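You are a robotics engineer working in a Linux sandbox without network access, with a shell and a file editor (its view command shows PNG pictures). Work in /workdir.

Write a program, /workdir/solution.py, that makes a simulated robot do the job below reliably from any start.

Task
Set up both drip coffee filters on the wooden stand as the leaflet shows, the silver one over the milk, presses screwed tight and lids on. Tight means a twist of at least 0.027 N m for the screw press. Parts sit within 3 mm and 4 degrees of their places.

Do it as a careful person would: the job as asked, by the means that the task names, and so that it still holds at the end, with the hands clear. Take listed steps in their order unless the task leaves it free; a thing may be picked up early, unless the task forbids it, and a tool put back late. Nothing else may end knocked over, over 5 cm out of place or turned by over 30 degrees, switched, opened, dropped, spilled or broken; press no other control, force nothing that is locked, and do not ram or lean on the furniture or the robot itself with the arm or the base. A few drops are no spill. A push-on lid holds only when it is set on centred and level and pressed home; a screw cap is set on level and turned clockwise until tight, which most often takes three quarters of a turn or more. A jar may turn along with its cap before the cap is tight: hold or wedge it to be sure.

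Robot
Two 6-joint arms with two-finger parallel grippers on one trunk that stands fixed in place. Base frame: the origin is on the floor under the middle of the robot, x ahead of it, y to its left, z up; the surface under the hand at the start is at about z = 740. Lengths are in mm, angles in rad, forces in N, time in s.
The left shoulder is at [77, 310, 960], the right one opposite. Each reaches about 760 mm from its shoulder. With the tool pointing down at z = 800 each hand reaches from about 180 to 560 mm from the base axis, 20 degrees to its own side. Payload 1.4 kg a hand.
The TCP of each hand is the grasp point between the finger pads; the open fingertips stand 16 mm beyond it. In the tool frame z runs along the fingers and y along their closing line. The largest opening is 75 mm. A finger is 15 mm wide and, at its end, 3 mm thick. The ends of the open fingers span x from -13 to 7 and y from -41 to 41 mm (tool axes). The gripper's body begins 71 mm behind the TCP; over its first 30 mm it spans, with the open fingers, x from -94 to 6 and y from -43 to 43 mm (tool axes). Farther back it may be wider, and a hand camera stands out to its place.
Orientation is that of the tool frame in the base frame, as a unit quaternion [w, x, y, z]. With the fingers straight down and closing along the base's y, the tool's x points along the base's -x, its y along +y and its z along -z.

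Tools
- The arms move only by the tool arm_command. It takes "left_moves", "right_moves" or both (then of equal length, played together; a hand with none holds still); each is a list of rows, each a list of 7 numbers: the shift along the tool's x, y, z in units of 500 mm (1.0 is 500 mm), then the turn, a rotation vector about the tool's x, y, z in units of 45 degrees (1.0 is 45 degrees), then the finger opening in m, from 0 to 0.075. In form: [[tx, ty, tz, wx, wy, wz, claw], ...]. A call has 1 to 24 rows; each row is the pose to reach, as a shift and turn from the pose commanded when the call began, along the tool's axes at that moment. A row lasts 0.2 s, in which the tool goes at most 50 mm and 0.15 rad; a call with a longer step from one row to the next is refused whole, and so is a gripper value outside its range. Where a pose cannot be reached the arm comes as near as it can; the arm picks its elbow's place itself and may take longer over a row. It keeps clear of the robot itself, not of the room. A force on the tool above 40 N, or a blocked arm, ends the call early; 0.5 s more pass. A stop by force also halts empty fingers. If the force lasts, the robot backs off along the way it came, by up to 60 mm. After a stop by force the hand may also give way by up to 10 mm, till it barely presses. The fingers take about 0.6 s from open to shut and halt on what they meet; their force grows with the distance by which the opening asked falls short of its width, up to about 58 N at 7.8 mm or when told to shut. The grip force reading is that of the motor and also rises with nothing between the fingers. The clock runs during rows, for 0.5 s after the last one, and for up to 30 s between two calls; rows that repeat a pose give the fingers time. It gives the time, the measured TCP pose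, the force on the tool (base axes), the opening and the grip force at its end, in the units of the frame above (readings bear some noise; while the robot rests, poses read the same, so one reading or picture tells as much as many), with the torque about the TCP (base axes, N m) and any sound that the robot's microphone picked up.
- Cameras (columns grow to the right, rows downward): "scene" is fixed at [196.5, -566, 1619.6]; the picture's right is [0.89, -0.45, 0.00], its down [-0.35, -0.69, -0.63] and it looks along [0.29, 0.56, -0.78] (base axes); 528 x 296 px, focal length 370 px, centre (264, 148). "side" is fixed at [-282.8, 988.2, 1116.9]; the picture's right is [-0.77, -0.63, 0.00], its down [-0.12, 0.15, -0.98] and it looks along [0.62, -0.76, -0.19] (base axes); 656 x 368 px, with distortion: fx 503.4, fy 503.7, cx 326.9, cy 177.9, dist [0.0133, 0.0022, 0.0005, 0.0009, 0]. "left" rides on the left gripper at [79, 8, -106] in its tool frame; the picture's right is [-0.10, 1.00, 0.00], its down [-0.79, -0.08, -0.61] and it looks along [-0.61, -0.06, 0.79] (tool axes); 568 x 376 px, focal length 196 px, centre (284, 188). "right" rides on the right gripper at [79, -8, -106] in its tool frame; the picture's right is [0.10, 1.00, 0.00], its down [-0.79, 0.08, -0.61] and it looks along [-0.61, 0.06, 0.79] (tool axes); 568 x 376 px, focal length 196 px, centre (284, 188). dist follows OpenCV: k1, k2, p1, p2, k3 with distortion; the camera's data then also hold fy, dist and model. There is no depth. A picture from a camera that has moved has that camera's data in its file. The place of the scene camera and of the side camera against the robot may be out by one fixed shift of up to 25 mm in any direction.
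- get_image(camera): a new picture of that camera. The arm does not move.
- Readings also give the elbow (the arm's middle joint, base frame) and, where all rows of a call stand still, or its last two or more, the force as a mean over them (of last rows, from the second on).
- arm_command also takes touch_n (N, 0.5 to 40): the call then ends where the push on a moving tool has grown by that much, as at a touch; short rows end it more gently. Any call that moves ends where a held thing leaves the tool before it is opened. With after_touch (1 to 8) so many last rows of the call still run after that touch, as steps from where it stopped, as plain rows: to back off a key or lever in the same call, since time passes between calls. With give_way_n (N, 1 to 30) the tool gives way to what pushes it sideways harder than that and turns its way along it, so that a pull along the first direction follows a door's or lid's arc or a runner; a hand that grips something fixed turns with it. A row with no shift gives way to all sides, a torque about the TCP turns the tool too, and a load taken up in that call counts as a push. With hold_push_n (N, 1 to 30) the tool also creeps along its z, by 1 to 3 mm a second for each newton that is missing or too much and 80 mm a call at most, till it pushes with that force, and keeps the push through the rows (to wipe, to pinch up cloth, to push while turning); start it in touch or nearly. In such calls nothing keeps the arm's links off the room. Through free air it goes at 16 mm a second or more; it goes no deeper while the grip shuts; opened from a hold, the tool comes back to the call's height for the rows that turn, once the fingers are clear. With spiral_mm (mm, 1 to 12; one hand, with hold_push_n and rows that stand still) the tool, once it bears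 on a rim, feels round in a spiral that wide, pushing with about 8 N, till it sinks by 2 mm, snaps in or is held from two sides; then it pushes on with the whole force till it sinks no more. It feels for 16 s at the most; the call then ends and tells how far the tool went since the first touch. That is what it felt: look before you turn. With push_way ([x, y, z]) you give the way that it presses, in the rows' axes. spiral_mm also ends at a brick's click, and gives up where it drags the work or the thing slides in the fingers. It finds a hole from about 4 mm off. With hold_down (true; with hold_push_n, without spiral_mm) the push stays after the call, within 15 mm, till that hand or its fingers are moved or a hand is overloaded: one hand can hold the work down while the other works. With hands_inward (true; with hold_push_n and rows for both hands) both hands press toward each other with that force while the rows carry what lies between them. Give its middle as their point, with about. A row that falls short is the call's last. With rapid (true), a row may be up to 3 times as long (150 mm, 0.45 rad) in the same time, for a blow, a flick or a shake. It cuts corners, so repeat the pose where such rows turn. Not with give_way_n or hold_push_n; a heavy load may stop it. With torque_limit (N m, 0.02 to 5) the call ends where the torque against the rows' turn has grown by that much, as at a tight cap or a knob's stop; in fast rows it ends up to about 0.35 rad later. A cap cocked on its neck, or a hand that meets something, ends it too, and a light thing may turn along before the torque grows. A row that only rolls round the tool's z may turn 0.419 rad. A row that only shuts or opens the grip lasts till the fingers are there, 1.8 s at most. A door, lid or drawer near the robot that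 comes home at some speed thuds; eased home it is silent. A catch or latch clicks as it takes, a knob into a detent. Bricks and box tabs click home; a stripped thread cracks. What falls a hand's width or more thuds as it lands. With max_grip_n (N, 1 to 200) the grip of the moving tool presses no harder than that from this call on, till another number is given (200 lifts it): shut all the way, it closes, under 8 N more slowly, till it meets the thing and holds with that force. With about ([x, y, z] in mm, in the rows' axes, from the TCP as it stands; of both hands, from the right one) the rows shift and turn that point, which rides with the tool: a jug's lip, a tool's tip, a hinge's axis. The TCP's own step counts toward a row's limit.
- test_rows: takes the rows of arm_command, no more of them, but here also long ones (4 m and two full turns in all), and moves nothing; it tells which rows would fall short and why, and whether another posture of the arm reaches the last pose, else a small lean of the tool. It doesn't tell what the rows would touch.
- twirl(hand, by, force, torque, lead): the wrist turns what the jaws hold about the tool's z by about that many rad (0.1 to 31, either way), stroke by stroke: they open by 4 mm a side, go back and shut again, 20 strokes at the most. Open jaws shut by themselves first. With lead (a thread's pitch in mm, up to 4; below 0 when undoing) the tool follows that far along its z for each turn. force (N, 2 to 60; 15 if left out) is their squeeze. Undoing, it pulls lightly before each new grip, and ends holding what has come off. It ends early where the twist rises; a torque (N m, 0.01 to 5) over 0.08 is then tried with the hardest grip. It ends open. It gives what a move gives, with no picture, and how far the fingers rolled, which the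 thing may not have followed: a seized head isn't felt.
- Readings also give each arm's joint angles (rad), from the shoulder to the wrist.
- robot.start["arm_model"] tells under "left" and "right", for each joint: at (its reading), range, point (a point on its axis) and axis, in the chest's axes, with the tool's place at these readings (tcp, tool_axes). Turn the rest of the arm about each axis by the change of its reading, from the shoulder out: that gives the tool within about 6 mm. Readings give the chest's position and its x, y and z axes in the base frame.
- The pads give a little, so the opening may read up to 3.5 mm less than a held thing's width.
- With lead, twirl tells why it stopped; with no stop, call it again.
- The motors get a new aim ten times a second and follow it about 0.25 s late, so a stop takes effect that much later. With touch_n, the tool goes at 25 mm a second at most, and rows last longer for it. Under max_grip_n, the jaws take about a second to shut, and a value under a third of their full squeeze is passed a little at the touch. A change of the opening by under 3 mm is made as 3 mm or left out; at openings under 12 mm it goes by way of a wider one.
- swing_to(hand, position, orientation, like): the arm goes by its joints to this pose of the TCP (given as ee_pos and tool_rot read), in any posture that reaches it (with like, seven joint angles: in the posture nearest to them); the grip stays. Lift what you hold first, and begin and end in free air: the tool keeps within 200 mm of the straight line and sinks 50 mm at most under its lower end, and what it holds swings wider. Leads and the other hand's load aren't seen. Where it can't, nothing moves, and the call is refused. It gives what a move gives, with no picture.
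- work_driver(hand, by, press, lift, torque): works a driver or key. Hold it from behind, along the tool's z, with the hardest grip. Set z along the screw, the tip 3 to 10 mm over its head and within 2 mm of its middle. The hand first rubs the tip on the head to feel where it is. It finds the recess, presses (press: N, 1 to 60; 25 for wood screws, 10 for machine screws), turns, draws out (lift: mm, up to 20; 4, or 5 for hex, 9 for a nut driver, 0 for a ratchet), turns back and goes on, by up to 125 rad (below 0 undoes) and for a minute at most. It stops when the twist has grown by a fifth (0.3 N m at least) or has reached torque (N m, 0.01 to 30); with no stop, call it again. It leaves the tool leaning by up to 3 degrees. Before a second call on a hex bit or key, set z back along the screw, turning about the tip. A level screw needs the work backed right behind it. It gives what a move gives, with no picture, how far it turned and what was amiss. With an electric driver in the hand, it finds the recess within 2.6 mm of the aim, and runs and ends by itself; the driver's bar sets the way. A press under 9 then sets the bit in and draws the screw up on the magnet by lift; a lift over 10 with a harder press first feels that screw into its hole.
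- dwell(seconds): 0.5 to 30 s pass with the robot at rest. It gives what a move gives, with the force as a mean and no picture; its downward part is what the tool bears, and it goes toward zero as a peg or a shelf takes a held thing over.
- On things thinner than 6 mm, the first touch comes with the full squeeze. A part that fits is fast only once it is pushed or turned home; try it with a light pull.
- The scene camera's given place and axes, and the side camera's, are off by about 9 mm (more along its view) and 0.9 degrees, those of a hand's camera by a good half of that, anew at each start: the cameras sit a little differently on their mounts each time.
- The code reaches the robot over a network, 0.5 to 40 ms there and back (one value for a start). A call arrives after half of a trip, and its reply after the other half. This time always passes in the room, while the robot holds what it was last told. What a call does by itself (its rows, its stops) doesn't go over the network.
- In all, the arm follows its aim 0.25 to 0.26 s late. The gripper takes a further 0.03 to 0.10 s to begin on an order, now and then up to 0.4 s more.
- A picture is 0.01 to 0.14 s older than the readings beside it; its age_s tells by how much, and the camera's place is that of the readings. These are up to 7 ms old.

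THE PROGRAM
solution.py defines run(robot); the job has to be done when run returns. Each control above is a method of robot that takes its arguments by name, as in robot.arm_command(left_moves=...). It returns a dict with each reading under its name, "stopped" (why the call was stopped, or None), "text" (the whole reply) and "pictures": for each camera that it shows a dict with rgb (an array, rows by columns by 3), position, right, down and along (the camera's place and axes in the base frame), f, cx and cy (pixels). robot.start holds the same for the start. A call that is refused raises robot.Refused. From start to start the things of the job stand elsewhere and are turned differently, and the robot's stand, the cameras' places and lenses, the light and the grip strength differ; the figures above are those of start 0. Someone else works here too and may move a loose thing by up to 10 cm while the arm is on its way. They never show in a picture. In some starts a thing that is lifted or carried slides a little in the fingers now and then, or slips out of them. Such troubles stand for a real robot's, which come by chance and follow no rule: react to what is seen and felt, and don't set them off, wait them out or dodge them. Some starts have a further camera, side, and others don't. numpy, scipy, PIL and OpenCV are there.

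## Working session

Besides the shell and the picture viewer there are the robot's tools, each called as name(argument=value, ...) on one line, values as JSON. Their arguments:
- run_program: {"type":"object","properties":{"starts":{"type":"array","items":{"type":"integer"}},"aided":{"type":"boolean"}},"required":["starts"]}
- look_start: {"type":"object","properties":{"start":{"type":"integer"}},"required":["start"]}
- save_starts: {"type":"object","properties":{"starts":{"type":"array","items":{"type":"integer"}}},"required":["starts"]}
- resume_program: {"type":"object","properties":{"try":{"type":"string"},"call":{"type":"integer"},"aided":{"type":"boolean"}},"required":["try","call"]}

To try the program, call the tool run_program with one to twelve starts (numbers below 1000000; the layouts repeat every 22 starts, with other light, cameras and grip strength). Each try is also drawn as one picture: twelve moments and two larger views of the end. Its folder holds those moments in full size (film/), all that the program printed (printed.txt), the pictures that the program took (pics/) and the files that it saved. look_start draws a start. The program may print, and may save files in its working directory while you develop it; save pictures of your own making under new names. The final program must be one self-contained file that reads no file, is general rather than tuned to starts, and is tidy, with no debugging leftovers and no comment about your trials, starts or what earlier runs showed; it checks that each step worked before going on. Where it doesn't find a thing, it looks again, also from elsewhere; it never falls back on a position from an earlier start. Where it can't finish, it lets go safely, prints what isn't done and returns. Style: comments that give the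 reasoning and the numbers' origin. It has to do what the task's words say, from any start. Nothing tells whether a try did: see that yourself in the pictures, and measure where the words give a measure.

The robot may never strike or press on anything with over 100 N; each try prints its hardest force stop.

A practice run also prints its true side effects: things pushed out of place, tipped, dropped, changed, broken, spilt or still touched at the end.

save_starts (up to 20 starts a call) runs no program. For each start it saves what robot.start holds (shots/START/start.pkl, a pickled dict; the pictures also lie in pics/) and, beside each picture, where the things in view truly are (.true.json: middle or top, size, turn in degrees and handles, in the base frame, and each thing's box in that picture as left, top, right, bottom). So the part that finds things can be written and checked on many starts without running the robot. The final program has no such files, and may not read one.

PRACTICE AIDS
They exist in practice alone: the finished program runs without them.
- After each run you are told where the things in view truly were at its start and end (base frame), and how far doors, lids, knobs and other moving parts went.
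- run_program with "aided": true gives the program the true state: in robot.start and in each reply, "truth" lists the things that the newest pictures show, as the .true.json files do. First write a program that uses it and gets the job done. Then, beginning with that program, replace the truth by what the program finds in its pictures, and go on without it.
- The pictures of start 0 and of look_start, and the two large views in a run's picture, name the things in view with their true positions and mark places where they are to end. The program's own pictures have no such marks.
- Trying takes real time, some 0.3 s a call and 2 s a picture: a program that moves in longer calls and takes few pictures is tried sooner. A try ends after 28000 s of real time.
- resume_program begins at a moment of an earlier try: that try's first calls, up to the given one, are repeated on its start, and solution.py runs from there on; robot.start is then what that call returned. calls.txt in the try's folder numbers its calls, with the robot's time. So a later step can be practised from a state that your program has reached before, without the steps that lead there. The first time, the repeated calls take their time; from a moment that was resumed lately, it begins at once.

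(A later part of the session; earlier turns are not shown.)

```bash
cd /workdir && cat src/a_geometry.py src/b_things.py
```

```text
import contextlib
import copy
import itertools
from dataclasses import dataclass

import cv2
import numpy as np

UP = np.array([0.0, 0.0, 1.0])
TABLE = 740.0
BOARD = 748.0


def rot(vector):
    return cv2.Rodrigues(np.asarray(vector, float))[0]


def rotvec(matrix):
    skew = np.array([matrix[2, 1] - matrix[1, 2], matrix[0, 2] - matrix[2, 0], matrix[1, 0] - matrix[0, 1]]) / 2
    sine = norm(skew)
    return skew if sine < 1e-9 else skew * np.arctan2(sine, (np.trace(matrix) - 1) / 2) / sine


def norm(vector):
    return np.linalg.norm(vector, axis=-1)


def unit(vector):
    return vector / (norm(vector)[..., None] + 1e-12)


def nearest_rotation(matrix):
    u, _, v = np.linalg.svd(matrix)
    return u @ v


def leaning(axis):
    """The shortest turn that takes the vertical to this axis."""
    return rot(unit(np.cross(UP, axis)) * np.arccos(np.clip(axis[2], -1, 1)))


def facing(yaw, tilt):
    """The tool pointing down, tipped forward by tilt and headed along yaw (degrees), its jaws level."""
    return rot(UP * np.radians(yaw)) @ rot([0, -np.radians(tilt), 0]) @ np.diag([-1.0, 1.0, -1.0])


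JOINTS = [0, 1, 3, 4, 5, 6]


class Chain:
    def __init__(self, start, hand):
        model, chest = start["arm_model"][hand], np.array(start["chest position"])
        self.zero = np.array(model["at"])[JOINTS]
        self.low, self.high = np.array(model["range"])[JOINTS].T
        self.points = np.array(model["point"])[JOINTS] + chest
        self.axes = unit(np.array(model["axis"])[JOINTS])
        self.tcp = np.array(model["tcp"]) + chest
        self.tool = nearest_rotation(np.array(model["tool_axes"]).T)
        # Restate the chain with the first joint at 0 and the three wrist axes square to each other.
        square = self.zero.copy()
        square[0], square[4] = 0, np.pi / 2
        self.tcp, self.tool, self.points, self.axes = self.forward(square)
        self.zero = square
        self.wrist = self.points[5] + self.axes[5] * ((self.points[4] - self.points[5]) @ self.axes[5])
        self.wrist_axes = np.array([self.axes[3], self.axes[4], np.cross(self.axes[3], self.axes[4])]).T

    def forward(self, q):
        turn, shift, points, axes = np.eye(3), np.zeros(3), [], []
        for point, axis, angle in zip(self.points, self.axes, q - self.zero):
            points.append(turn @ point + shift)
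            axes.append(turn @ axis)
            turn = turn @ rot(axis * angle)
            shift = points[-1] - turn @ point
        return turn @ self.tcp + shift, turn @ self.tool, np.array(points), np.array(axes)

    def inverse(self, position, tool):
        turn = tool @ self.tool.T
        wrist = position + turn @ (self.wrist - self.tcp) - self.points[0]
        yaw = np.arctan2(wrist[1], wrist[0])
        back = rot(-UP * yaw)
        m = self.wrist_axes.T @ back @ turn @ self.wrist_axes
        pitch, swing, roll = np.arctan2(-m[1, 2], m[2, 2]), np.arcsin(m[0, 2]), np.arctan2(m[0, 1], m[0, 0])
        # Shoulder and elbow make a triangle in the arm's plane, written here as complex numbers z + ix.
        flat = lambda v: complex(v[2], v[0])
        upper, fore = flat(self.points[2] - self.points[1]), flat(self.points[3] - self.points[2])
        goal = flat(back @ wrist + self.points[0] - self.points[1])
        goal -= flat(self.wrist - self.points[3]) * np.exp(1j * pitch)
        cosine = (abs(goal) ** 2 - abs(upper) ** 2 - abs(fore) ** 2) / (2 * abs(upper) * abs(fore))
        if abs(cosine) > 1:
            return None
        elbow = np.arccos(cosine) - np.angle(fore / upper)
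        shoulder = np.angle(goal / (upper + fore * np.exp(1j * elbow)))
        return self.zero + [yaw * self.axes[0, 2], shoulder, elbow, pitch - shoulder - elbow, swing, roll]


@dataclass(eq=False)
class Shape:
    """A round part, measured up from its foot."""

    name: str
    rims: list
    walls: list
    discs: list
    height: float
    rise: float
    entry: float
    grip_height: float
    grip_width: float
    opening: float
    leeway: tuple
    weight: float = 0.3
    sure: float = 0.42


ALL, NEAR, FAR = 0, 1, -1
GLASS = Shape("glass", rims=[(28.2, 82, ALL), (24.6, 82, ALL), (27.5, 0.5, NEAR)], walls=[(28, 0, 82)], discs=[],
              height=82, rise=0, entry=10, grip_height=58, grip_width=55.5, opening=70, leeway=(3, 5), weight=1.6,
              sure=0.24)
SAUCER = Shape("saucer", rims=[(40, 8, FAR), (39.7, 6.4, NEAR), (27.5, 17, FAR), (29.3, 17, NEAR), (29.2, 8.3, NEAR)],
               walls=[(23.5, 0, 6), (40, 6, 8), (29.3, 8, 17)], discs=[(40, 7)],
               height=17, rise=76, entry=6, grip_height=15.5, grip_width=58.8, opening=72, leeway=(3, 2.3))
CHAMBER = Shape("chamber", rims=[(24.1, 52, ALL), (25.7, 0.4, NEAR)], walls=[(26, 0, 52)], discs=[(26, 0)],
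                height=52, rise=8, entry=9, grip_height=34, grip_width=51.5, opening=65, leeway=(3, 4))
PRESS = Shape("press", rims=[(21.8, 2, FAR), (21.8, 0, NEAR), (6.8, 33, FAR)],
              walls=[(22, 0, 2), (4.4, 2, 21), (7, 21, 33)], discs=[(22, 1), (7, 32)],
              height=33, rise=21, entry=31, grip_height=28.5, grip_width=13.8, opening=23, leeway=(2.5, 2.3))
LID = Shape("lid", rims=[(29, 7, FAR), (29, 6, NEAR), (6.2, 24.6, FAR), (6.4, 13.3, NEAR)],
            walls=[(22.5, 0, 6), (29, 6, 7), (6.5, 13, 25)], discs=[(28.6, 6.5), (18, 10), (6.5, 24)],
            height=25, rise=46, entry=6, grip_height=21.5, grip_width=12.8, opening=30, leeway=(2.5, 2.3))

STAND_HALF = np.array([115.0, 60.0])
STAND_TOP = 761.0
RECESS_FLOOR = 751.0
RECESS_RADIUS = 29.4
RECESS_AT = 60.0


class Unknown:
    """Numbers that the pictures refine: how far they now lie from their prior, and how far they may."""

    def __init__(self, spread):
        self.spread = np.array(spread, float)
        self.value = np.zeros(len(self.spread))


class Thing:
    def __init__(self, position, turn):
        self.put(position, turn, np.zeros(6))

    def put(self, position, turn, spread, axes=np.eye(3), pivot=0.0):
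        """Take this pose as the prior. It may shift along and turn round these axes, about a point pivot mm up."""
        self.prior, self.axes, self.pivot, self.error = (np.array(position, float), turn), axes, pivot, Unknown(spread)

    def start_at(self, position, turn):
        """Let the next fit begin at this pose, though it is still drawn toward the prior."""
        shift = position - self.prior[0] + (turn - self.prior[1])[:, 2] * self.pivot
        value = np.concatenate([shift @ self.axes, rotvec(turn @ self.prior[1].T) @ self.axes])
        self.error.value = value * (self.error.spread > 0)

    def loosen(self, spread):
        self.put(self.position, self.turn, spread)

    @property
    def position(self):
        swung = (self.prior[1] - self.turn)[:, 2] * self.pivot if self.pivot else 0
        return self.prior[0] + self.axes @ self.error.value[:3] + swung

    @property
    def turn(self):
        return rot(self.axes @ self.error.value[3:]) @ self.prior[1]

    def twists(self):
        return np.vstack([slides(self.axes.T), turns(self.position + self.turn[:, 2] * self.pivot, self.axes.T)])


def slides(directions):
    return np.hstack([directions, np.zeros_like(directions)])


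def turns(points, directions):
    return np.hstack([np.cross(points, directions), directions])


def line(start, end, count):
    share = (np.arange(count) + 0.5)[:, None] / count
    return np.hstack([start + share * np.subtract(end, start), np.tile(unit(np.subtract(end, start)), (count, 1))])


def arc(radius, height, start, end, count):
    angle = start + (end - start) * (np.arange(count) + 0.5) / count
    c, s, zero = np.cos(angle), np.sin(angle), np.zeros(count)
    return np.array([radius * c, radius * s, zero + height, -s, c, zero]).T


def outline(shape, distance, step):
    """Points and tangents of the edges seen from this distance along x, one every step mm."""
    pieces = []
    for radius, height, side in shape.rims:
        graze = np.arccos(radius / max(distance, radius))
        start, end = {ALL: (0, 2 * np.pi), NEAR: (-graze, graze), FAR: (graze, 2 * np.pi - graze)}[side]
        pieces.append(arc(radius, height, start, end, int(np.ceil(radius * (end - start) / step))))
    for radius, low, high in shape.walls:
        if high - low > 7:
            x = radius ** 2 / max(distance, radius)
            for y in np.sqrt(radius ** 2 - x ** 2) * np.array([1, -1]):
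                pieces.append(line([x, y, low], [x, y, high], int(np.ceil((high - low) / step))))
    return pieces


def toward(eye, position, axis):
    """Axes with z along the part's axis and x toward the eye, and the eye's distance from that axis."""
    across = np.cross(axis, eye - position)
    y = unit(across)
    return np.stack([np.cross(y, axis), y, axis + 0 * y], -1), norm(across)


def beyond(a, b):
    """The distance from a square corner, from the distances outside of its two faces; below 0 inside."""
    return np.hypot(np.maximum(a, 0), np.maximum(b, 0)) + np.minimum(np.maximum(a, b), 0)


class Part(Thing):
    def __init__(self, name, shape, position=np.zeros(3), axis=UP):
        super().__init__(position, leaning(axis))
        self.name, self.shape = name, shape
        self.below, self.may_be_seated, self.seated, self.tight = None, False, False, False

    @property
    def axis(self):
        return self.turn[:, 2]

    @property
    def lean(self):
        return np.degrees(np.arccos(min(self.axis[2], 1)))

    def edges(self, eye, step):
        frame, distance = toward(eye, self.position, self.axis)
        local = np.vstack(outline(self.shape, distance, step))
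        return self.position + local[:, :3] @ frame.T, local[:, 3:] @ frame.T

    def distance(self, points):
        local = (points - self.position) @ self.turn
        out, up = norm(local[..., :2]), local[..., 2]
        return np.min([beyond(out - radius, np.maximum(low - up, up - high)) for radius, low, high in self.shape.walls], 0)

    def may_hide(self, eye, thing):
        aside = norm(np.cross(unit(thing.position - eye), self.position - eye))
        return self.shape is not GLASS and (aside < 130 or isinstance(thing, Stand))

    def hides(self, eye, points):
        hidden = np.zeros(len(points), bool)
        start, way = (points - self.position) @ self.turn, unit(eye - points) @ self.turn
        for radius, height in self.shape.discs:
            far = (height - start[:, 2]) / (way[:, 2] + 1e-9)
            hidden |= (far > 1) & (norm(start[:, :2] + far[:, None] * way[:, :2]) < radius - 0.5)
        a, b = (way[:, :2] ** 2).sum(1), (start[:, :2] * way[:, :2]).sum(1)
        for radius, low, high in self.shape.walls:
            square = b ** 2 - a * ((start[:, :2] ** 2).sum(1) - (radius - 0.3) ** 2)
            for sign in (1, -1):
                far = (sign * np.sqrt(abs(square)) - b) / a
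                height = start[:, 2] + far * way[:, 2]
                hidden |= (square > 0) & (far > 1) & (height > low) & (height < high) & (far < norm(eye - points))
        return hidden


class Box(Thing):
    def __init__(self, centre, yaw, half, top):
        super().__init__([*centre, TABLE], rot(UP * yaw))
        self.half, self.top = np.array(half), top

    def distance(self, points):
        outside = abs((points - self.position) @ self.turn)[..., :2] - self.half
        return beyond(beyond(outside[..., 0], outside[..., 1]), points[..., 2] - self.top)


class Trug(Box):
    def edges(self, eye, step):
        """The straight parts of the rim, between its rounded corners."""
        corners = np.column_stack([self.half * [[1, 1], [-1, 1], [-1, -1], [1, -1]], [self.top - TABLE] * 4])
        local = np.vstack([line(0.9 * a + 0.1 * b, 0.1 * a + 0.9 * b, 25) for a, b in zip(corners, np.roll(corners, -1, 0))])
        return self.position + local[:, :3] @ self.turn.T, local[:, 3:] @ self.turn.T

    def may_hide(self, eye, thing):
        return False


class Stand(Box):
    name = "stand"

    def __init__(self, centre, yaw):
        super().__init__(centre, yaw, STAND_HALF, STAND_TOP)

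    def recess(self, side):
        return self.position + self.turn @ [side * RECESS_AT, 0, RECESS_FLOOR - TABLE]

    def edges(self, eye, step):
        eye, top = (eye - self.position) @ self.turn, STAND_TOP - TABLE
        corners = STAND_HALF * [[1, 1], [-1, 1], [-1, -1], [1, -1]]
        pieces = [arc(RECESS_RADIUS, top, 0, 2 * np.pi, int(185 / step)) + [x, 0, 0, 0, 0, 0]
                  for x in (RECESS_AT, -RECESS_AT)]
        for a, b in zip(corners, np.roll(corners, -1, 0)):
            seen = (eye[:2] - a) @ unit(a + b) > 0
            for height in (top, 1.2) if seen else (top,):
                pieces.append(line([*a, height], [*b, height], int(norm(b - a) / step / 2)))
        local = np.vstack(pieces)
        return self.position + local[:, :3] @ self.turn.T, local[:, 3:] @ self.turn.T

    def may_hide(self, eye, thing):
        return thing is not self

    def hides(self, eye, points):
        local = (points - self.position) @ self.turn
        return (abs(local[:, :2]) < STAND_HALF - 1).all(1) & (local[:, 2] < STAND_TOP - TABLE - 0.5)


# One finger in the tool frame, y counted from its inner face.
FINGER_BACK = np.array([[6.5, 2.2, 13.5], [6.5, 7.1, -12.5], [6.5, 24.0, -52.0]])
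FINGER_FACE = np.array([[-6.0, 0, 11.5], [-14.0, 0, 3.0], [-26.0, 0, -14.5]])
FINGER_HULL = np.array([[7, 0, 16], [7, 3, 16], [-8, 0, 16], [-8, 3, 16], [7, 8, -13], [7, 0, -62], [7, 27, -62],
                        [-62, 0, -62], [-62, 27, -62]], float)
PALM_HULL = np.array([[x, y, z] for x in (7, -94) for y in (-62, 62) for z in (-58, -130)], float)


def on_finger(points, side, opening):
    return (points + [0, opening / 2, 0]) * [1, side, 1]


def finger_edges(opening):
    pieces = []
    for side in (1, -1):
        for corners in (FINGER_BACK, FINGER_FACE):
            corners = on_finger(corners, side, opening)
            pieces += [line(a, b, int(norm(b - a) / 3)) for a, b in zip(corners, corners[1:])]
    return np.vstack(pieces)


def grid(*steps):
    return np.stack(np.meshgrid(*steps, indexing="ij"), -1).reshape(-1, len(steps))


def hand_balls(opening):
    """The hand as balls in the tool frame, one row of x, y, z and radius each."""
    finger = [[x, y, z, 0] for z in (16, 8, 0, -8, -16, -26, -36, -47, -58)
              for x in np.linspace(7, np.interp(z, [-58, 16], [-60, -8]), 3)
              for y in (opening / 2, opening / 2 + np.interp(z, [-58, -13, 16], [26, 7.5, 3]))]
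    rack = grid([-3, -30, -56, -83], [0, 25, opening / 2 + 22], [-72, -92], [11])
    half = np.vstack([finger, rack])
    body = grid([-44], [0], [-115, -150, -190, -230], [48])
    camera = [[30, 0, -125, 12], [55, 0, -122, 12], [85, 5, -113, 19], [85, -5, -113, 19]]
    return np.vstack([half, half * [1, -1, 1, 1], body, camera])
```

```bash
cd /workdir && cat src/c_vision.py
```

```text
class Hand:
    """How one arm and its camera truly lie against their readings."""

    def __init__(self, start, name):
        self.name, self.chain = name, Chain(start, name)
        self.side = 1 if name == "left" else -1
        position, tool = self.chain.forward(np.array(start["arm_model"][name]["at"])[JOINTS])[:2]
        eye, look = camera_of(start["pictures"][name])
        self.mount = (eye - position) @ tool, tool.T @ look
        self.mount_shift = np.zeros(3)
        self.error = Unknown([0.006] * 3 + [0.05] * 3 + [15] * 3 + [0.5] * 3 + [0.006] * 3 + [0.015] * 2)
        self.play = np.zeros(6)

    def footing(self):
        turn, shoulder = rot([*self.error.value[15:], 0]), self.chain.points[0]
        return turn, self.error.value[6:9] + shoulder - turn @ shoulder

    def forward(self, q):
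        turn, shift = self.footing()
        position, tool, points, axes = self.chain.forward(q + self.error.value[:6])
        return turn @ position + shift, turn @ tool, points @ turn.T + shift, axes @ turn.T

    def inverse(self, position, tool):
        turn, shift = self.footing()
        q = self.chain.inverse((position - shift) @ turn, turn.T @ tool)
        return None if q is None else q - self.error.value[:6]

    def camera(self, position, tool):
        value = self.error.value
        return position + tool @ (self.mount[0] + self.mount_shift + value[9:12]), tool @ rot(value[12:15]) @ self.mount[1]


def camera_of(picture):
    axes = np.array([picture["right"], picture["down"], picture["along"]], float)
    return np.array(picture["position"], float), nearest_rotation(axes.T)


def sample(image, pixels):
    flat = (pixels.reshape(-1, 2) - 0.5).astype(np.float32)
    # remap takes at most 32767 rows or columns.
    padded = np.vstack([flat, np.zeros((256 - len(flat) % 256, 2), np.float32)]).reshape(-1, 256, 2)
    values = cv2.remap(image, padded, None, cv2.INTER_LINEAR, borderMode=cv2.BORDER_REPLICATE)
    return values.reshape(padded.shape[0] * 256, -1)[:len(flat)].reshape(pixels.shape[:-1] + (values[0, 0].size,))


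class View:
    def __init__(self, hand, picture, opening):
        self.hand, self.opening = hand, opening
        self.focal, self.centre = picture["f"], np.array([picture["cx"], picture["cy"]])
        self.image = cv2.GaussianBlur(picture["rgb"].astype(np.float32), (0, 0), 0.6)
        eye, look = camera_of(picture)
        tool = look @ hand.mount[1].T
        self.q = hand.chain.inverse(eye - tool @ hand.mount[0], tool) + hand.play
        self.error = Unknown([0.003, 0.002, 0.002, 0.003, 0.003, 0.003])
        self.others = []
        self.update()
        self.mask_hand()

    def update(self):
        self.position, self.tool, points, axes = self.hand.forward(self.q + self.error.value)
        self.eye, self.look = self.hand.camera(self.position, self.tool)
        self.joint_twists = turns(points, axes)
        self.hand_twists = np.vstack([self.joint_twists, slides(np.eye(3)), slides(self.tool.T),
                                      turns(self.eye, self.tool.T), turns(points[0], np.eye(3)[:2])])

    def mask_hand(self):
        self.free, self.field = np.ones(self.image.shape[:2], np.uint8), None
        for hull in (PALM_HULL, on_finger(FINGER_HULL, 1, self.opening), on_finger(FINGER_HULL, -1, self.opening)):
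            pixels = self.project(self.position + hull @ self.tool.T)[0]
            cv2.fillConvexPoly(self.free, cv2.convexHull(pixels.astype(np.int32)), 0)
        self.free = cv2.erode(self.free, np.ones((7, 7), np.uint8), borderValue=0)

    def project(self, points):
        local = (points - self.eye) @ self.look
        depth = np.maximum(local[..., 2], 1)
        return local[..., :2] / depth[..., None] * self.focal + self.centre, depth

    def ground(self, pixels, height):
        rays = np.hstack([(pixels - self.centre) / self.focal, np.ones((len(pixels), 1))]) @ self.look.T
        return self.eye + rays * ((height - self.eye[2]) / np.minimum(rays[:, 2], -1e-6))[:, None]

    def shows(self, pixels):
        index = np.clip(pixels, 0, np.array(self.free.shape[::-1]) - 1).astype(int)
        return self.free[index[..., 1], index[..., 0]] > 0

    def colours(self, points):
        pixels = self.project(points)[0]
        return sample(self.image, pixels), self.shows(pixels)

    def normals(self, points, tangents):
        pixels, depth = self.project(points)
        along = unit(self.project(points + 0.1 * tangents)[0] - pixels)
        return pixels, along[..., ::-1] * [1, -1], depth

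    def find_edges(self, pixels, normals, reach):
        steps = np.arange(-reach - 1, reach + 1.1, 0.5)
        lines = pixels[:, None] + normals[:, None] * steps[:, None]
        profile = sum(sample(self.image, lines + normals[:, None, ::-1] * [k, -k]) for k in (-1, 0, 1)) / 3
        slope = norm(profile[:, 2:] - profile[:, :-2])
        before, here, after, steps = slope[:, :-2], slope[:, 1:-1], slope[:, 2:], steps[2:-2]
        merit = ((here > before) & (here >= after)) * np.sqrt(here) * np.exp(-(steps / reach) ** 2)
        best = np.arange(len(pixels)), merit.argmax(1)
        bend = np.minimum(before[best] - 2 * here[best] + after[best], -1e-6)
        offset = steps[best[1]] + 0.25 * (before[best] - after[best]) / bend
        strength = np.where(merit[best] > 0, here[best], 0)
        return pixels + normals * np.where(strength > 0, offset, 0)[:, None], strength ** 2 / (strength ** 2 + 8 ** 2)

    def directions(self, blur, others):
        """The direction of the edge near each pixel as a doubled angle, scaled by how sure it is, and the mask."""
        if self.field is None:
            across, down = (cv2.Sobel(self.image, cv2.CV_32F, *way, scale=1 / 8) for way in ((1, 0), (0, 1)))
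            xx, yy, xy = (across * across).sum(2), (down * down).sum(2), (across * down).sum(2)
            sure = self.free / (xx + yy + 6 ** 2)
            self.field = np.dstack([(yy - xx) * sure, -2 * xy * sure, self.free])
        field = self.field.copy()
        for other in others:
            pixels, depth = self.project(other.edges(self.eye, 8)[0])
            if depth.min() > 20:
                hull = cv2.convexHull(pixels.astype(np.int32))
                cv2.fillConvexPoly(field, hull, 0)
                cv2.polylines(field, [hull], True, 0, 3)
        return cv2.GaussianBlur(field, (0, 0), blur)

    def misfit(self, points, targets, normals):
        pixels, depth = self.project(points)
        inward = -((pixels - self.centre) * normals).sum(1, keepdims=True)
        pull = np.hstack([normals * self.focal, inward]) @ self.look.T / depth[:, None]
        return ((pixels - targets) * normals).sum(1), np.hstack([pull, np.cross(points, pull)])


def visible(view, thing, others):
    """The points of the thing's edges that the view can show, in the thing's own axes, their pixels and normals."""
    points, tangents = thing.edges(view.eye, 3.5 * norm(view.eye - thing.position) / view.focal)
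    pixels, normals, _ = view.normals(points, tangents)
    keep = view.shows(pixels)
    for other in [*others, *view.others]:
        if keep.any() and other.may_hide(view.eye, thing):
            keep &= ~other.hides(view.eye, points)
    return (points[keep] - thing.position) @ thing.turn, pixels[keep], normals[keep]


def match(view, thing, others, reach):
    local, pixels, normals = visible(view, thing, others)
    targets, weights = view.find_edges(pixels, normals, reach)
    return local, targets, normals, weights


def adjust(matches, owners, scales):
    """Gauss-Newton steps on the owners' errors. An edge that misses by over scale pixels counts less and less."""
    unknowns = [owner.error for owner in owners]
    ends = np.cumsum([len(unknown.value) for unknown in unknowns])
    where = {owner: np.arange(end - len(owner.error.value), end) for owner, end in zip(owners, ends)}
    stiffness = 1 / np.maximum(np.concatenate([unknown.spread for unknown in unknowns]), 1e-5) ** 2
    for scale in scales:
        normal = np.diag(stiffness)
        gradient = stiffness * np.concatenate([unknown.value for unknown in unknowns])
        for view, thing, local, targets, normals, weights in matches:
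            miss, wrench = view.misfit(thing.position + local @ thing.turn.T, targets, normals)
            weights = weights / (1 + (miss / scale) ** 2) / (2 * min(scale, 1)) ** 2
            moves = {thing: thing.twists(), view: -view.joint_twists, view.hand: -view.hand_twists}
            index = np.concatenate([where[owner] for owner in moves if owner in where])
            jacobian = wrench @ np.vstack([moves[owner] for owner in moves if owner in where]).T
            normal[np.ix_(index, index)] += (jacobian.T * weights) @ jacobian
            gradient[index] += jacobian.T @ (weights * miss)
        step = np.linalg.solve(normal, -gradient)
        for owner in owners:
            owner.error.value += step[where[owner]]
        for view in {found[0] for found in matches}:
            view.update()


def fit(views, things, reaches, others=(), also=(), still=False):
    """Draw the things' edges onto the pictures' edges, looking fewer pixels aside each round."""
    for reach in reaches:
        matches = [(view, thing, *match(view, thing, [*things, *others], reach)) for view in views for thing in things]
        matches = [found for found in matches if len(found[2])]
        adjust(matches, [*things, *also], [0.2 + reach / 6] * (0 if still else 3))
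    for thing in things:
        thing.agreement, thing.points_seen = 0.0, sum(len(found[2]) for found in matches if found[1] is thing)
    for view, thing, local, targets, normals, weights in matches:
        miss = view.misfit(thing.position + local @ thing.turn.T, targets, normals)[0]
        thing.agreement += (weights * np.exp(-miss ** 2 / 2)).sum() / thing.points_seen


def register(view, things, others, owners, span=14):
    """Slide the things' whole outline over the picture to where it fits best, and let the owners' errors follow.

    A rim has look-alikes a few pixels away, which would catch a search that begins edge by edge."""
    outlines = [visible(view, thing, [*things, *others]) for thing in things]
    pixels, normals = (np.vstack([found[k] for found in outlines]) for k in (1, 2))
    shifts = grid(*[np.arange(-span, span + 1.0)] * 2)
    seen = sample(view.directions(1.0, ()), pixels + shifts[:, None])
    scores = seen[..., 0] @ (normals[:, 1] ** 2 - normals[:, 0] ** 2) - 2 * seen[..., 1] @ normals.prod(1)
    shift = shifts[scores.argmax()]
    adjust([(view, thing, local, pixels + shift, normals, np.ones(len(local)))
            for thing, (local, pixels, normals) in zip(things, outlines)], owners, (30, 30))


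def likeness(views, shape, positions, axes, blur, others=()):
    """For each of many poses, how well the pictures' edges run along the shape's: about 0 by chance, 1 at best."""
    total = np.zeros((2, len(positions), len(outline(shape, 100, 10))))
    for view in views:
        frames, distances = toward(view.eye, positions, axes)
        field, size = view.directions(blur, others), norm(view.eye - positions.mean(0)) / view.focal
        pieces = outline(shape, max(np.median(distances), 50), max(4 * size, 5))
        local = np.vstack(pieces).astype(np.float32)
        means = np.repeat(np.diag([1 / len(piece) for piece in pieces]), [len(piece) for piece in pieces], 0)
        frames, origins = (frames.transpose(0, 2, 1) @ view.look).astype(np.float32), (positions - view.eye) @ view.look
        for first in range(0, len(positions), 1000):
            some = slice(first, first + 1000)
            points = local[:, :3] @ frames[some] + origins[some, None].astype(np.float32)
            tangents = local[:, 3:] @ frames[some]
            flat = points[..., :2] / np.maximum(points[..., 2:], 1)
            along = (tangents[..., :2] - flat * tangents[..., 2:]).view(np.complex64)[..., 0]
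            seen = sample(field, flat * np.float32(view.focal) + view.centre.astype(np.float32))
            doubled = along * along / (abs(along) ** 2 + 1e-9)
            total[:, some] += np.array([seen[..., 0] * doubled.real + seen[..., 1] * doubled.imag, seen[..., 2]]) @ means
    # Each rim and wall counts alike, and by the root of its score, so that one long straight edge can't carry a shape.
    weights = total[1] + 0.1 * len(views)
    scores = np.maximum(total[0] / weights, 0)
    weights *= np.sqrt([len(piece) for piece in pieces])
    return (np.sqrt(scores) * weights).sum(1) / weights.sum(1)


def fit_camera_mount(views):
    """Shift the camera on its mount till the fingers' outline lies where these pictures, all with one opening, have it."""
    hand = views[0].hand
    # The fingers are dark in every picture, the background in few.
    merged = copy.copy(views[0])
    merged.image = np.sort([view.image.max(2) for view in views], 0)[-2]
    edges = finger_edges(merged.opening)
    points, tangents = merged.position + edges[:, :3] @ merged.tool.T, edges[:, 3:] @ merged.tool.T

    def outline_from(shift):
        return merged.normals(points - merged.tool @ shift, tangents)[:2]

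    def contrast(shift):
        pixels, normals = outline_from(shift)
        return abs(sample(merged.image, pixels + 2 * normals) - sample(merged.image, pixels - 2 * normals)).sum()

    shift = np.array(max(itertools.product(np.arange(-18, 19, 3.0), repeat=3), key=contrast))
    for reach in (5, 3, 2, 2):
        pixels, normals = outline_from(shift)
        targets, weights = merged.find_edges(pixels, normals, reach)
        miss, wrench = merged.misfit(points - merged.tool @ shift, targets, normals)
        weights = np.sqrt(weights / (1 + (miss / (reach / 4)) ** 2))
        shift += np.linalg.lstsq(wrench[:, :3] @ merged.tool * weights[:, None], miss * weights, rcond=None)[0]
    hand.mount_shift = shift
    for view in views:
        view.update()
        view.mask_hand()
```

```bash
cd /workdir && cat src/d_arm.py src/e_finding.py
```

```text
class Trouble(Exception):
    """A step went wrong in a way that a fresh look and another go may mend."""


class Stopped(Trouble):
    """The robot ended a move early."""


OPEN = 75.0
STIFFNESS = np.array([80, 80, 80, 10, 10, 10]) * 1000.0
FRICTION = np.array([3.6, 4.5, 5.5, 4.6, 5.0, 5.0]) / 1000
PLAY = np.array([2.2, 0, 0, 0.4, 0.7, 0.4]) / 1000
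FRICTION_PER_REACH = np.array([0, 0.018, 0, 0, 0, 0]) / 1000


def between(start, end, shares):
    turn = rotvec(end[1] @ start[1].T)
    return [(start[0] + (end[0] - start[0]) * share, rot(turn * share) @ start[1]) for share in shares]


def gap(start, end):
    """The way between two poses in mm, with a turn counted at the 300 mm from the fingertips to the wrist."""
    return max(norm(end[0] - start[0]), 300 * norm(rotvec(end[1] @ start[1].T)))


def eased(count):
    share = np.arange(1, count + 1) / count
    return share / 2 + (1 - np.cos(np.pi * share)) / 4


class Arm(Hand):
    def __init__(self, robot, name):
        super().__init__(robot.start, name)
        self.robot, self.reading = robot, robot.start
        self.command = self.q
        self.rest = np.array([270.0, 450 * self.side, 960]), facing(0, 10)
        self.opening = OPEN
        self.lift = 0.0
        self.droop = np.zeros(6)
        self.trim = np.zeros(6)
        self.held = self.hold = self.grasp = None

    def read(self, key):
        return np.array(self.reading[f"{self.name}_{key}"])

    @property
    def motors(self):
        return self.read("joint angles")[JOINTS]

    @property
    def q(self):
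        return self.motors + self.play

    @property
    def pose(self):
        return self.forward(self.q + self.trim)[:2]

    @property
    def parked(self):
        return norm(self.pose[0] - self.rest[0]) < 40

    def bearing(self, point):
        x, y, _ = point - self.chain.points[0]
        return np.degrees(np.arctan2(y, x))

    def solve(self, pose, margin=0.06):
        q = self.inverse(*pose)
        inside = q is not None and (q > self.chain.low + margin).all() and (q < self.chain.high - margin).all()
        return q - self.trim if inside and q[2] > 0.33 + 2 * margin else None

    def send(self, commands, turned_at=None, **limits):
        links = self.q if turned_at is None else turned_at
        for first in range(0, len(commands), 24):
            origin, axes = self.chain.forward(self.command)[:2]
            poses = [self.chain.forward(q)[:2] for q in commands[first:first + 24]]
            rows = [[*((p - origin) @ axes / 500).tolist(), *(rotvec(axes.T @ r) / (np.pi / 4)).tolist(),
                     self.opening / 1000] for p, r in poses]
            self.reading = self.robot.arm_command(**{self.name + "_moves": rows}, **limits)
            self.command = commands[first:first + 24][-1]
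            self.play = np.clip(links - self.motors, -PLAY, PLAY)
            if self.reading["stopped"]:
                self.command, self.lift = self.motors, 0.0
                raise Stopped(f"the {self.name} arm was stopped: {self.reading['stopped']}")

    def balance(self, q, lift):
        """The command that holds these joint angles while the hand bears this many N, and the friction about it."""
        position, _, points, axes = self.forward(q)
        torque = np.cross(axes, position - points)[:, 2] * lift
        return q + self.droop + torque / STIFFNESS, FRICTION + FRICTION_PER_REACH * norm((points[3] - points[0])[:2])

    def follow(self, poses, lift=None, free=True, **limits):
        lifts = np.linspace(self.lift, self.lift if lift is None else lift, len(poses) + 1)[1:]
        commands, last, way, run = [self.command], self.q, np.zeros(6), np.zeros(6)
        for pose, self.lift in zip(poses, lifts):
            q = self.solve(pose, margin=0.01)
            if q is None:
                raise Trouble(f"the {self.name} arm can't reach {pose[0].round()}")
            moves = abs(q - last) > 0.0009
            run = np.where(moves & (np.sign(q - last) != way), 0, run) + moves * abs(q - last)
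            way, last = np.where(moves, np.sign(q - last), way), np.where(moves, q, last)
            centre, friction = self.balance(q, self.lift)
            command = centre + np.where(way, way * (friction + PLAY), -self.play)
            rows = int(gap(self.chain.forward(commands[-1]), self.chain.forward(command)) / 42) + 1
            commands += list(np.linspace(commands[-1], command, rows + 1)[1:])
        self.send(commands[1:] + commands[-1:], last - way * run, **limits)
        if free:
            self.droop += (q - self.q) * np.interp(run, [0.003, 0.005, 0.2], [0, 0.25, 0.5])

    def move(self, *stops, speed=30.0, **how):
        poses = [self.pose]
        for stop in stops:
            rows = gap(poses[-1], stop) / speed
            poses += between(poses[-1], stop, eased(int(rows + 2.5)))
        self.follow(poses[1:], **how)

    def nudge(self, point, way):
        """Shift this point of the hand by a small level way with the wrist alone, whose steps are the finest."""
        q = self.q + self.trim
        points, axes = self.forward(q)[2:]
        step = np.zeros(6)
        step[3:5] = np.linalg.solve(np.cross(axes, point - points)[3:5, :2].T, way[:2])
        self.follow([self.forward(q + step * share)[:2] for share in (0.6, 1)], free=False)

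    def grip(self, opening, **limits):
        self.send([self.balance(self.motors, self.lift)[0]])
        self.opening = opening
        self.send([self.command], **limits)

    def grips(self, shape):
        return abs(self.read("grip_width") - shape.grip_width) < 3.5

    def look(self):
        picture = self.robot.get_image(camera=self.name)["pictures"][self.name]
        return View(self, picture, float(self.read("grip_width")))


def brown_patch(view):
    """The ground points of the largest patch of the stand's brown in the middle of the table."""
    red, green, blue = cv2.blur(view.image, (3, 3)).transpose(2, 0, 1) + 1
    brown = (red > 1.24 * green) & (red < 2.2 * green) & (green < 1.65 * blue) & (red > 50) & (view.free > 0)
    brown = cv2.morphologyEx(brown.astype(np.uint8), cv2.MORPH_OPEN, np.ones((5, 5), np.uint8))
    patches = [view.ground(contour[:, 0] + 0.5, (TABLE + STAND_TOP) / 2)[:, :2].astype(np.float32)
               for contour in cv2.findContours(brown, cv2.RETR_EXTERNAL, cv2.CHAIN_APPROX_NONE)[0]]
    patches = [patch for patch in patches if norm(patch - [500, 0]).max() < 380]
    return max(patches, key=cv2.contourArea, default=None)


def sight_stand(view):
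    """The stand as this one view alone has it, or None."""
    patch = brown_patch(view)
    if patch is None:
        return None
    centre, sides, angle = cv2.minAreaRect(patch)
    if not (190 < max(sides) < 310 and 100 < min(sides) < 190):
        return None
    stand = Stand(centre, np.radians(angle + 90 * (sides[1] > sides[0])))
    stand.loosen([20, 20, 20, 0.06, 0.06, 0.1])
    fit([view], [stand], (10, 8, 5, 3, 2))
    return stand if stand.agreement > 0.6 else None


def calibrate(views, hands):
    """Find the stand, and with it, as a target of known size, the errors of these hands."""
    sightings = [(view, stand) for view in views for stand in [sight_stand(view)] if stand]
    if len(sightings) < 2 or any(sum(view.hand is hand for view, _ in sightings) < 2 for hand in hands):
        return None
    heading = sightings[0][1].turn[:, 0]
    stand = Stand(np.median([seen.position[:2] for _, seen in sightings], 0), np.arctan2(heading[1], heading[0]))
    stand.loosen([50, 50, 0, 0, 0, 0.3])
    matches = []
    for view, seen in sightings:
        local, *found = match(view, seen, [], 2)
        matches.append((view, stand, local if seen.turn[:, 0] @ heading > 0 else local * [-1, -1, 1], *found))
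    adjust(matches, [stand, *hands, *dict(sightings)], (30, 30, 10, 3, 1, 1))
    for view in views:
        view.update()
    fit(views, [stand], (6, 4, 2), also=[*hands, *views])
    return stand


LEANS = np.array([UP] + [rot(UP * way) @ rot([0.28, 0, 0]) @ UP for way in np.radians(np.arange(0, 360, 30))])


def settle_on(views, part, positions, axes, others):
    """Move the part to the likeliest of these poses and refine that. Gives how sure that find is, 0 to 1."""
    best = likeness(views, part.shape, positions, axes, 1.2, others).argmax()
    part.put(positions[best], leaning(axes[best]), [5, 5, 3, 0.1, 0.1, 0])
    fit(views, [part], (4, 2), others)
    return part.agreement * likeness(views, part.shape, part.position[None], part.axis[None], 0.7, others)[0]


def candidates(views, shape, stand, known, clutter):
    """The likeliest places for this shape on the views' side of the table, upright or leaning off a board."""
    hand = views[0].hand
    places = grid(np.arange(220, 740, 4), hand.side * np.arange(-40, 560, 4), [BOARD - 2])
    places = places[norm((places - hand.chain.points[0])[:, :2]) < REACH]
    places[stand.distance(places) < 0, 2] = STAND_TOP
    for thing in known + clutter:
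        places = places[thing.distance(places + 10 * UP) > 0]
    scores = likeness(views, shape, places, np.tile(UP, (len(places), 1)), 1.3, known)
    for _ in range(5):
        place = places[scores.argmax()]
        scores[norm(places - place) < 30] = -1
        part = Part("", shape)
        sureness = settle_on(views, part, *poses_round(shape, place), known)
        middle = part.position + part.axis * shape.height / 2
        if norm((middle - hand.chain.points[0])[:2]) < REACH and all(
                thing.distance(part.position + 10 * UP) > 0 for thing in known + clutter):
            yield sureness, part, silverness(views, part)


def poses_round(shape, place):
    """The feet and axes of a part that stands or leans near this place."""
    near = grid(*[np.linspace(-1, 1, 9) * (6 + shape.height / 8)] * 2, [0])
    axes = np.repeat(LEANS, len(near), 0)
    return place + np.tile(near, (len(LEANS), 1)) - (axes - UP) * [1, 1, 0] * shape.height / 2, axes


REACH = 690.0


def silverness(views, part):
    """Above 0 for what belongs to the silver filter. The presses are alike, so the left one does."""
    if part.shape is PRESS:
        return part.position[1]
    ratios = []
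    for view in views:
        frame = toward(view.eye, part.position, part.axis)[0]
        spots = [[6, 0, 22], [25, 0, 14]] if part.shape is GLASS else [[10, y, part.shape.height / 3] for y in (-12, 12)]
        (first, second), shown = view.colours(part.position + np.array(spots) @ frame.T)
        if shown.all() and part.shape is GLASS:
            # Milk is a lit surface 22 mm up over a shaded wall (1.5 times as bright); an empty glass is nearly even.
            ratios.append(first.sum() / second.sum() / 1.33)
        elif shown.all():
            # Red paint gives 3 times as much red as green, steel about as much.
            ratios.append(1.8 * (first[1] + second[1]) / (first[0] + second[0]))
    return np.median(ratios) - 1 if ratios else 0.0


def find_trug(views):
    """The blue trug as two boxes, its rim and the washing heaped in it, or none."""
    cells = grid(np.arange(250, 850, 4), np.arange(-850, 850, 4), [TRUG_RIM])
    shown, blue = np.zeros((2, len(cells)))
    for view in views:
        colours, seen = view.colours(cells)
        shown += seen
        blue += seen & (colours[:, 2] > 1.25 * colours[:, 0]) & (colours[:, 1] > colours[:, 0])
    points = cells[(shown >= 3) & (blue == shown)]
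    if len(points) < 200:
        return []
    centre, sides, angle = cv2.minAreaRect(points[norm(points - np.median(points, 0)) < 260, :2].astype(np.float32))
    # The near walls look blue at rim height too, so that box is only a first guess, to be fitted to the rim's edges.
    near, trugs = [view for view in views if norm(view.eye[:2] - centre) < 550], []
    for shift in grid([-25, 0, 25], [-25, 0, 25]):
        trugs.append(Trug(centre + shift, np.radians(angle + 90 * (sides[1] > sides[0])), TRUG_HALF, TRUG_RIM))
        trugs[-1].loosen([30, 30, 0, 0, 0, 0.2])
        fit(near, trugs[-1:], (14, 10, 6, 4, 2))
    trug = max(trugs, key=lambda trug: trug.agreement)
    return [Box(trug.position[:2], np.arctan2(*trug.turn[1::-1, 0]), TRUG_HALF + margin, top)
            for margin, top in ((8, TRUG_RIM), (-20, TRUG_RIM + 35))]


TRUG_HALF = np.array([150, 117.5])
TRUG_RIM = 825.0


def find_parts(views, missing, stand, known, clutter):
    """Search for these parts. What is found is blanked out for the rest. Gives those that weren't found."""
    known, lost = list(known), []
    for shape in (SAUCER, LID, CHAMBER, PRESS, GLASS):
        wanted = [part for part in missing if part.shape is shape]
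        if not wanted:
            continue
        pool = [entry for hand in {view.hand for view in views}
                for entry in candidates([view for view in views if view.hand is hand], shape, stand, known, clutter)]
        finds = []
        for sureness, seen, silver in sorted(pool, key=lambda entry: -entry[0]):
            if sureness > shape.sure and all(norm(seen.position - other.position) > 40 for _, other in finds):
                finds.append((silver, seen))
        note("pool", shape.name, sorted([round(float(e[0]), 2) for e in pool])[::-1][:4], [round(float(f[0]), 2) for f in finds[:2]])
        finds = sorted(finds[:len(wanted)], key=lambda find: -find[0])
        if len(finds) < len(wanted):
            lost += wanted
            continue
        for part, (_, seen) in zip(wanted, finds):
            part.put(seen.position, seen.turn, [5, 5, 3, 0.1, 0.1, 0])
            known.append(part)
    return lost
```

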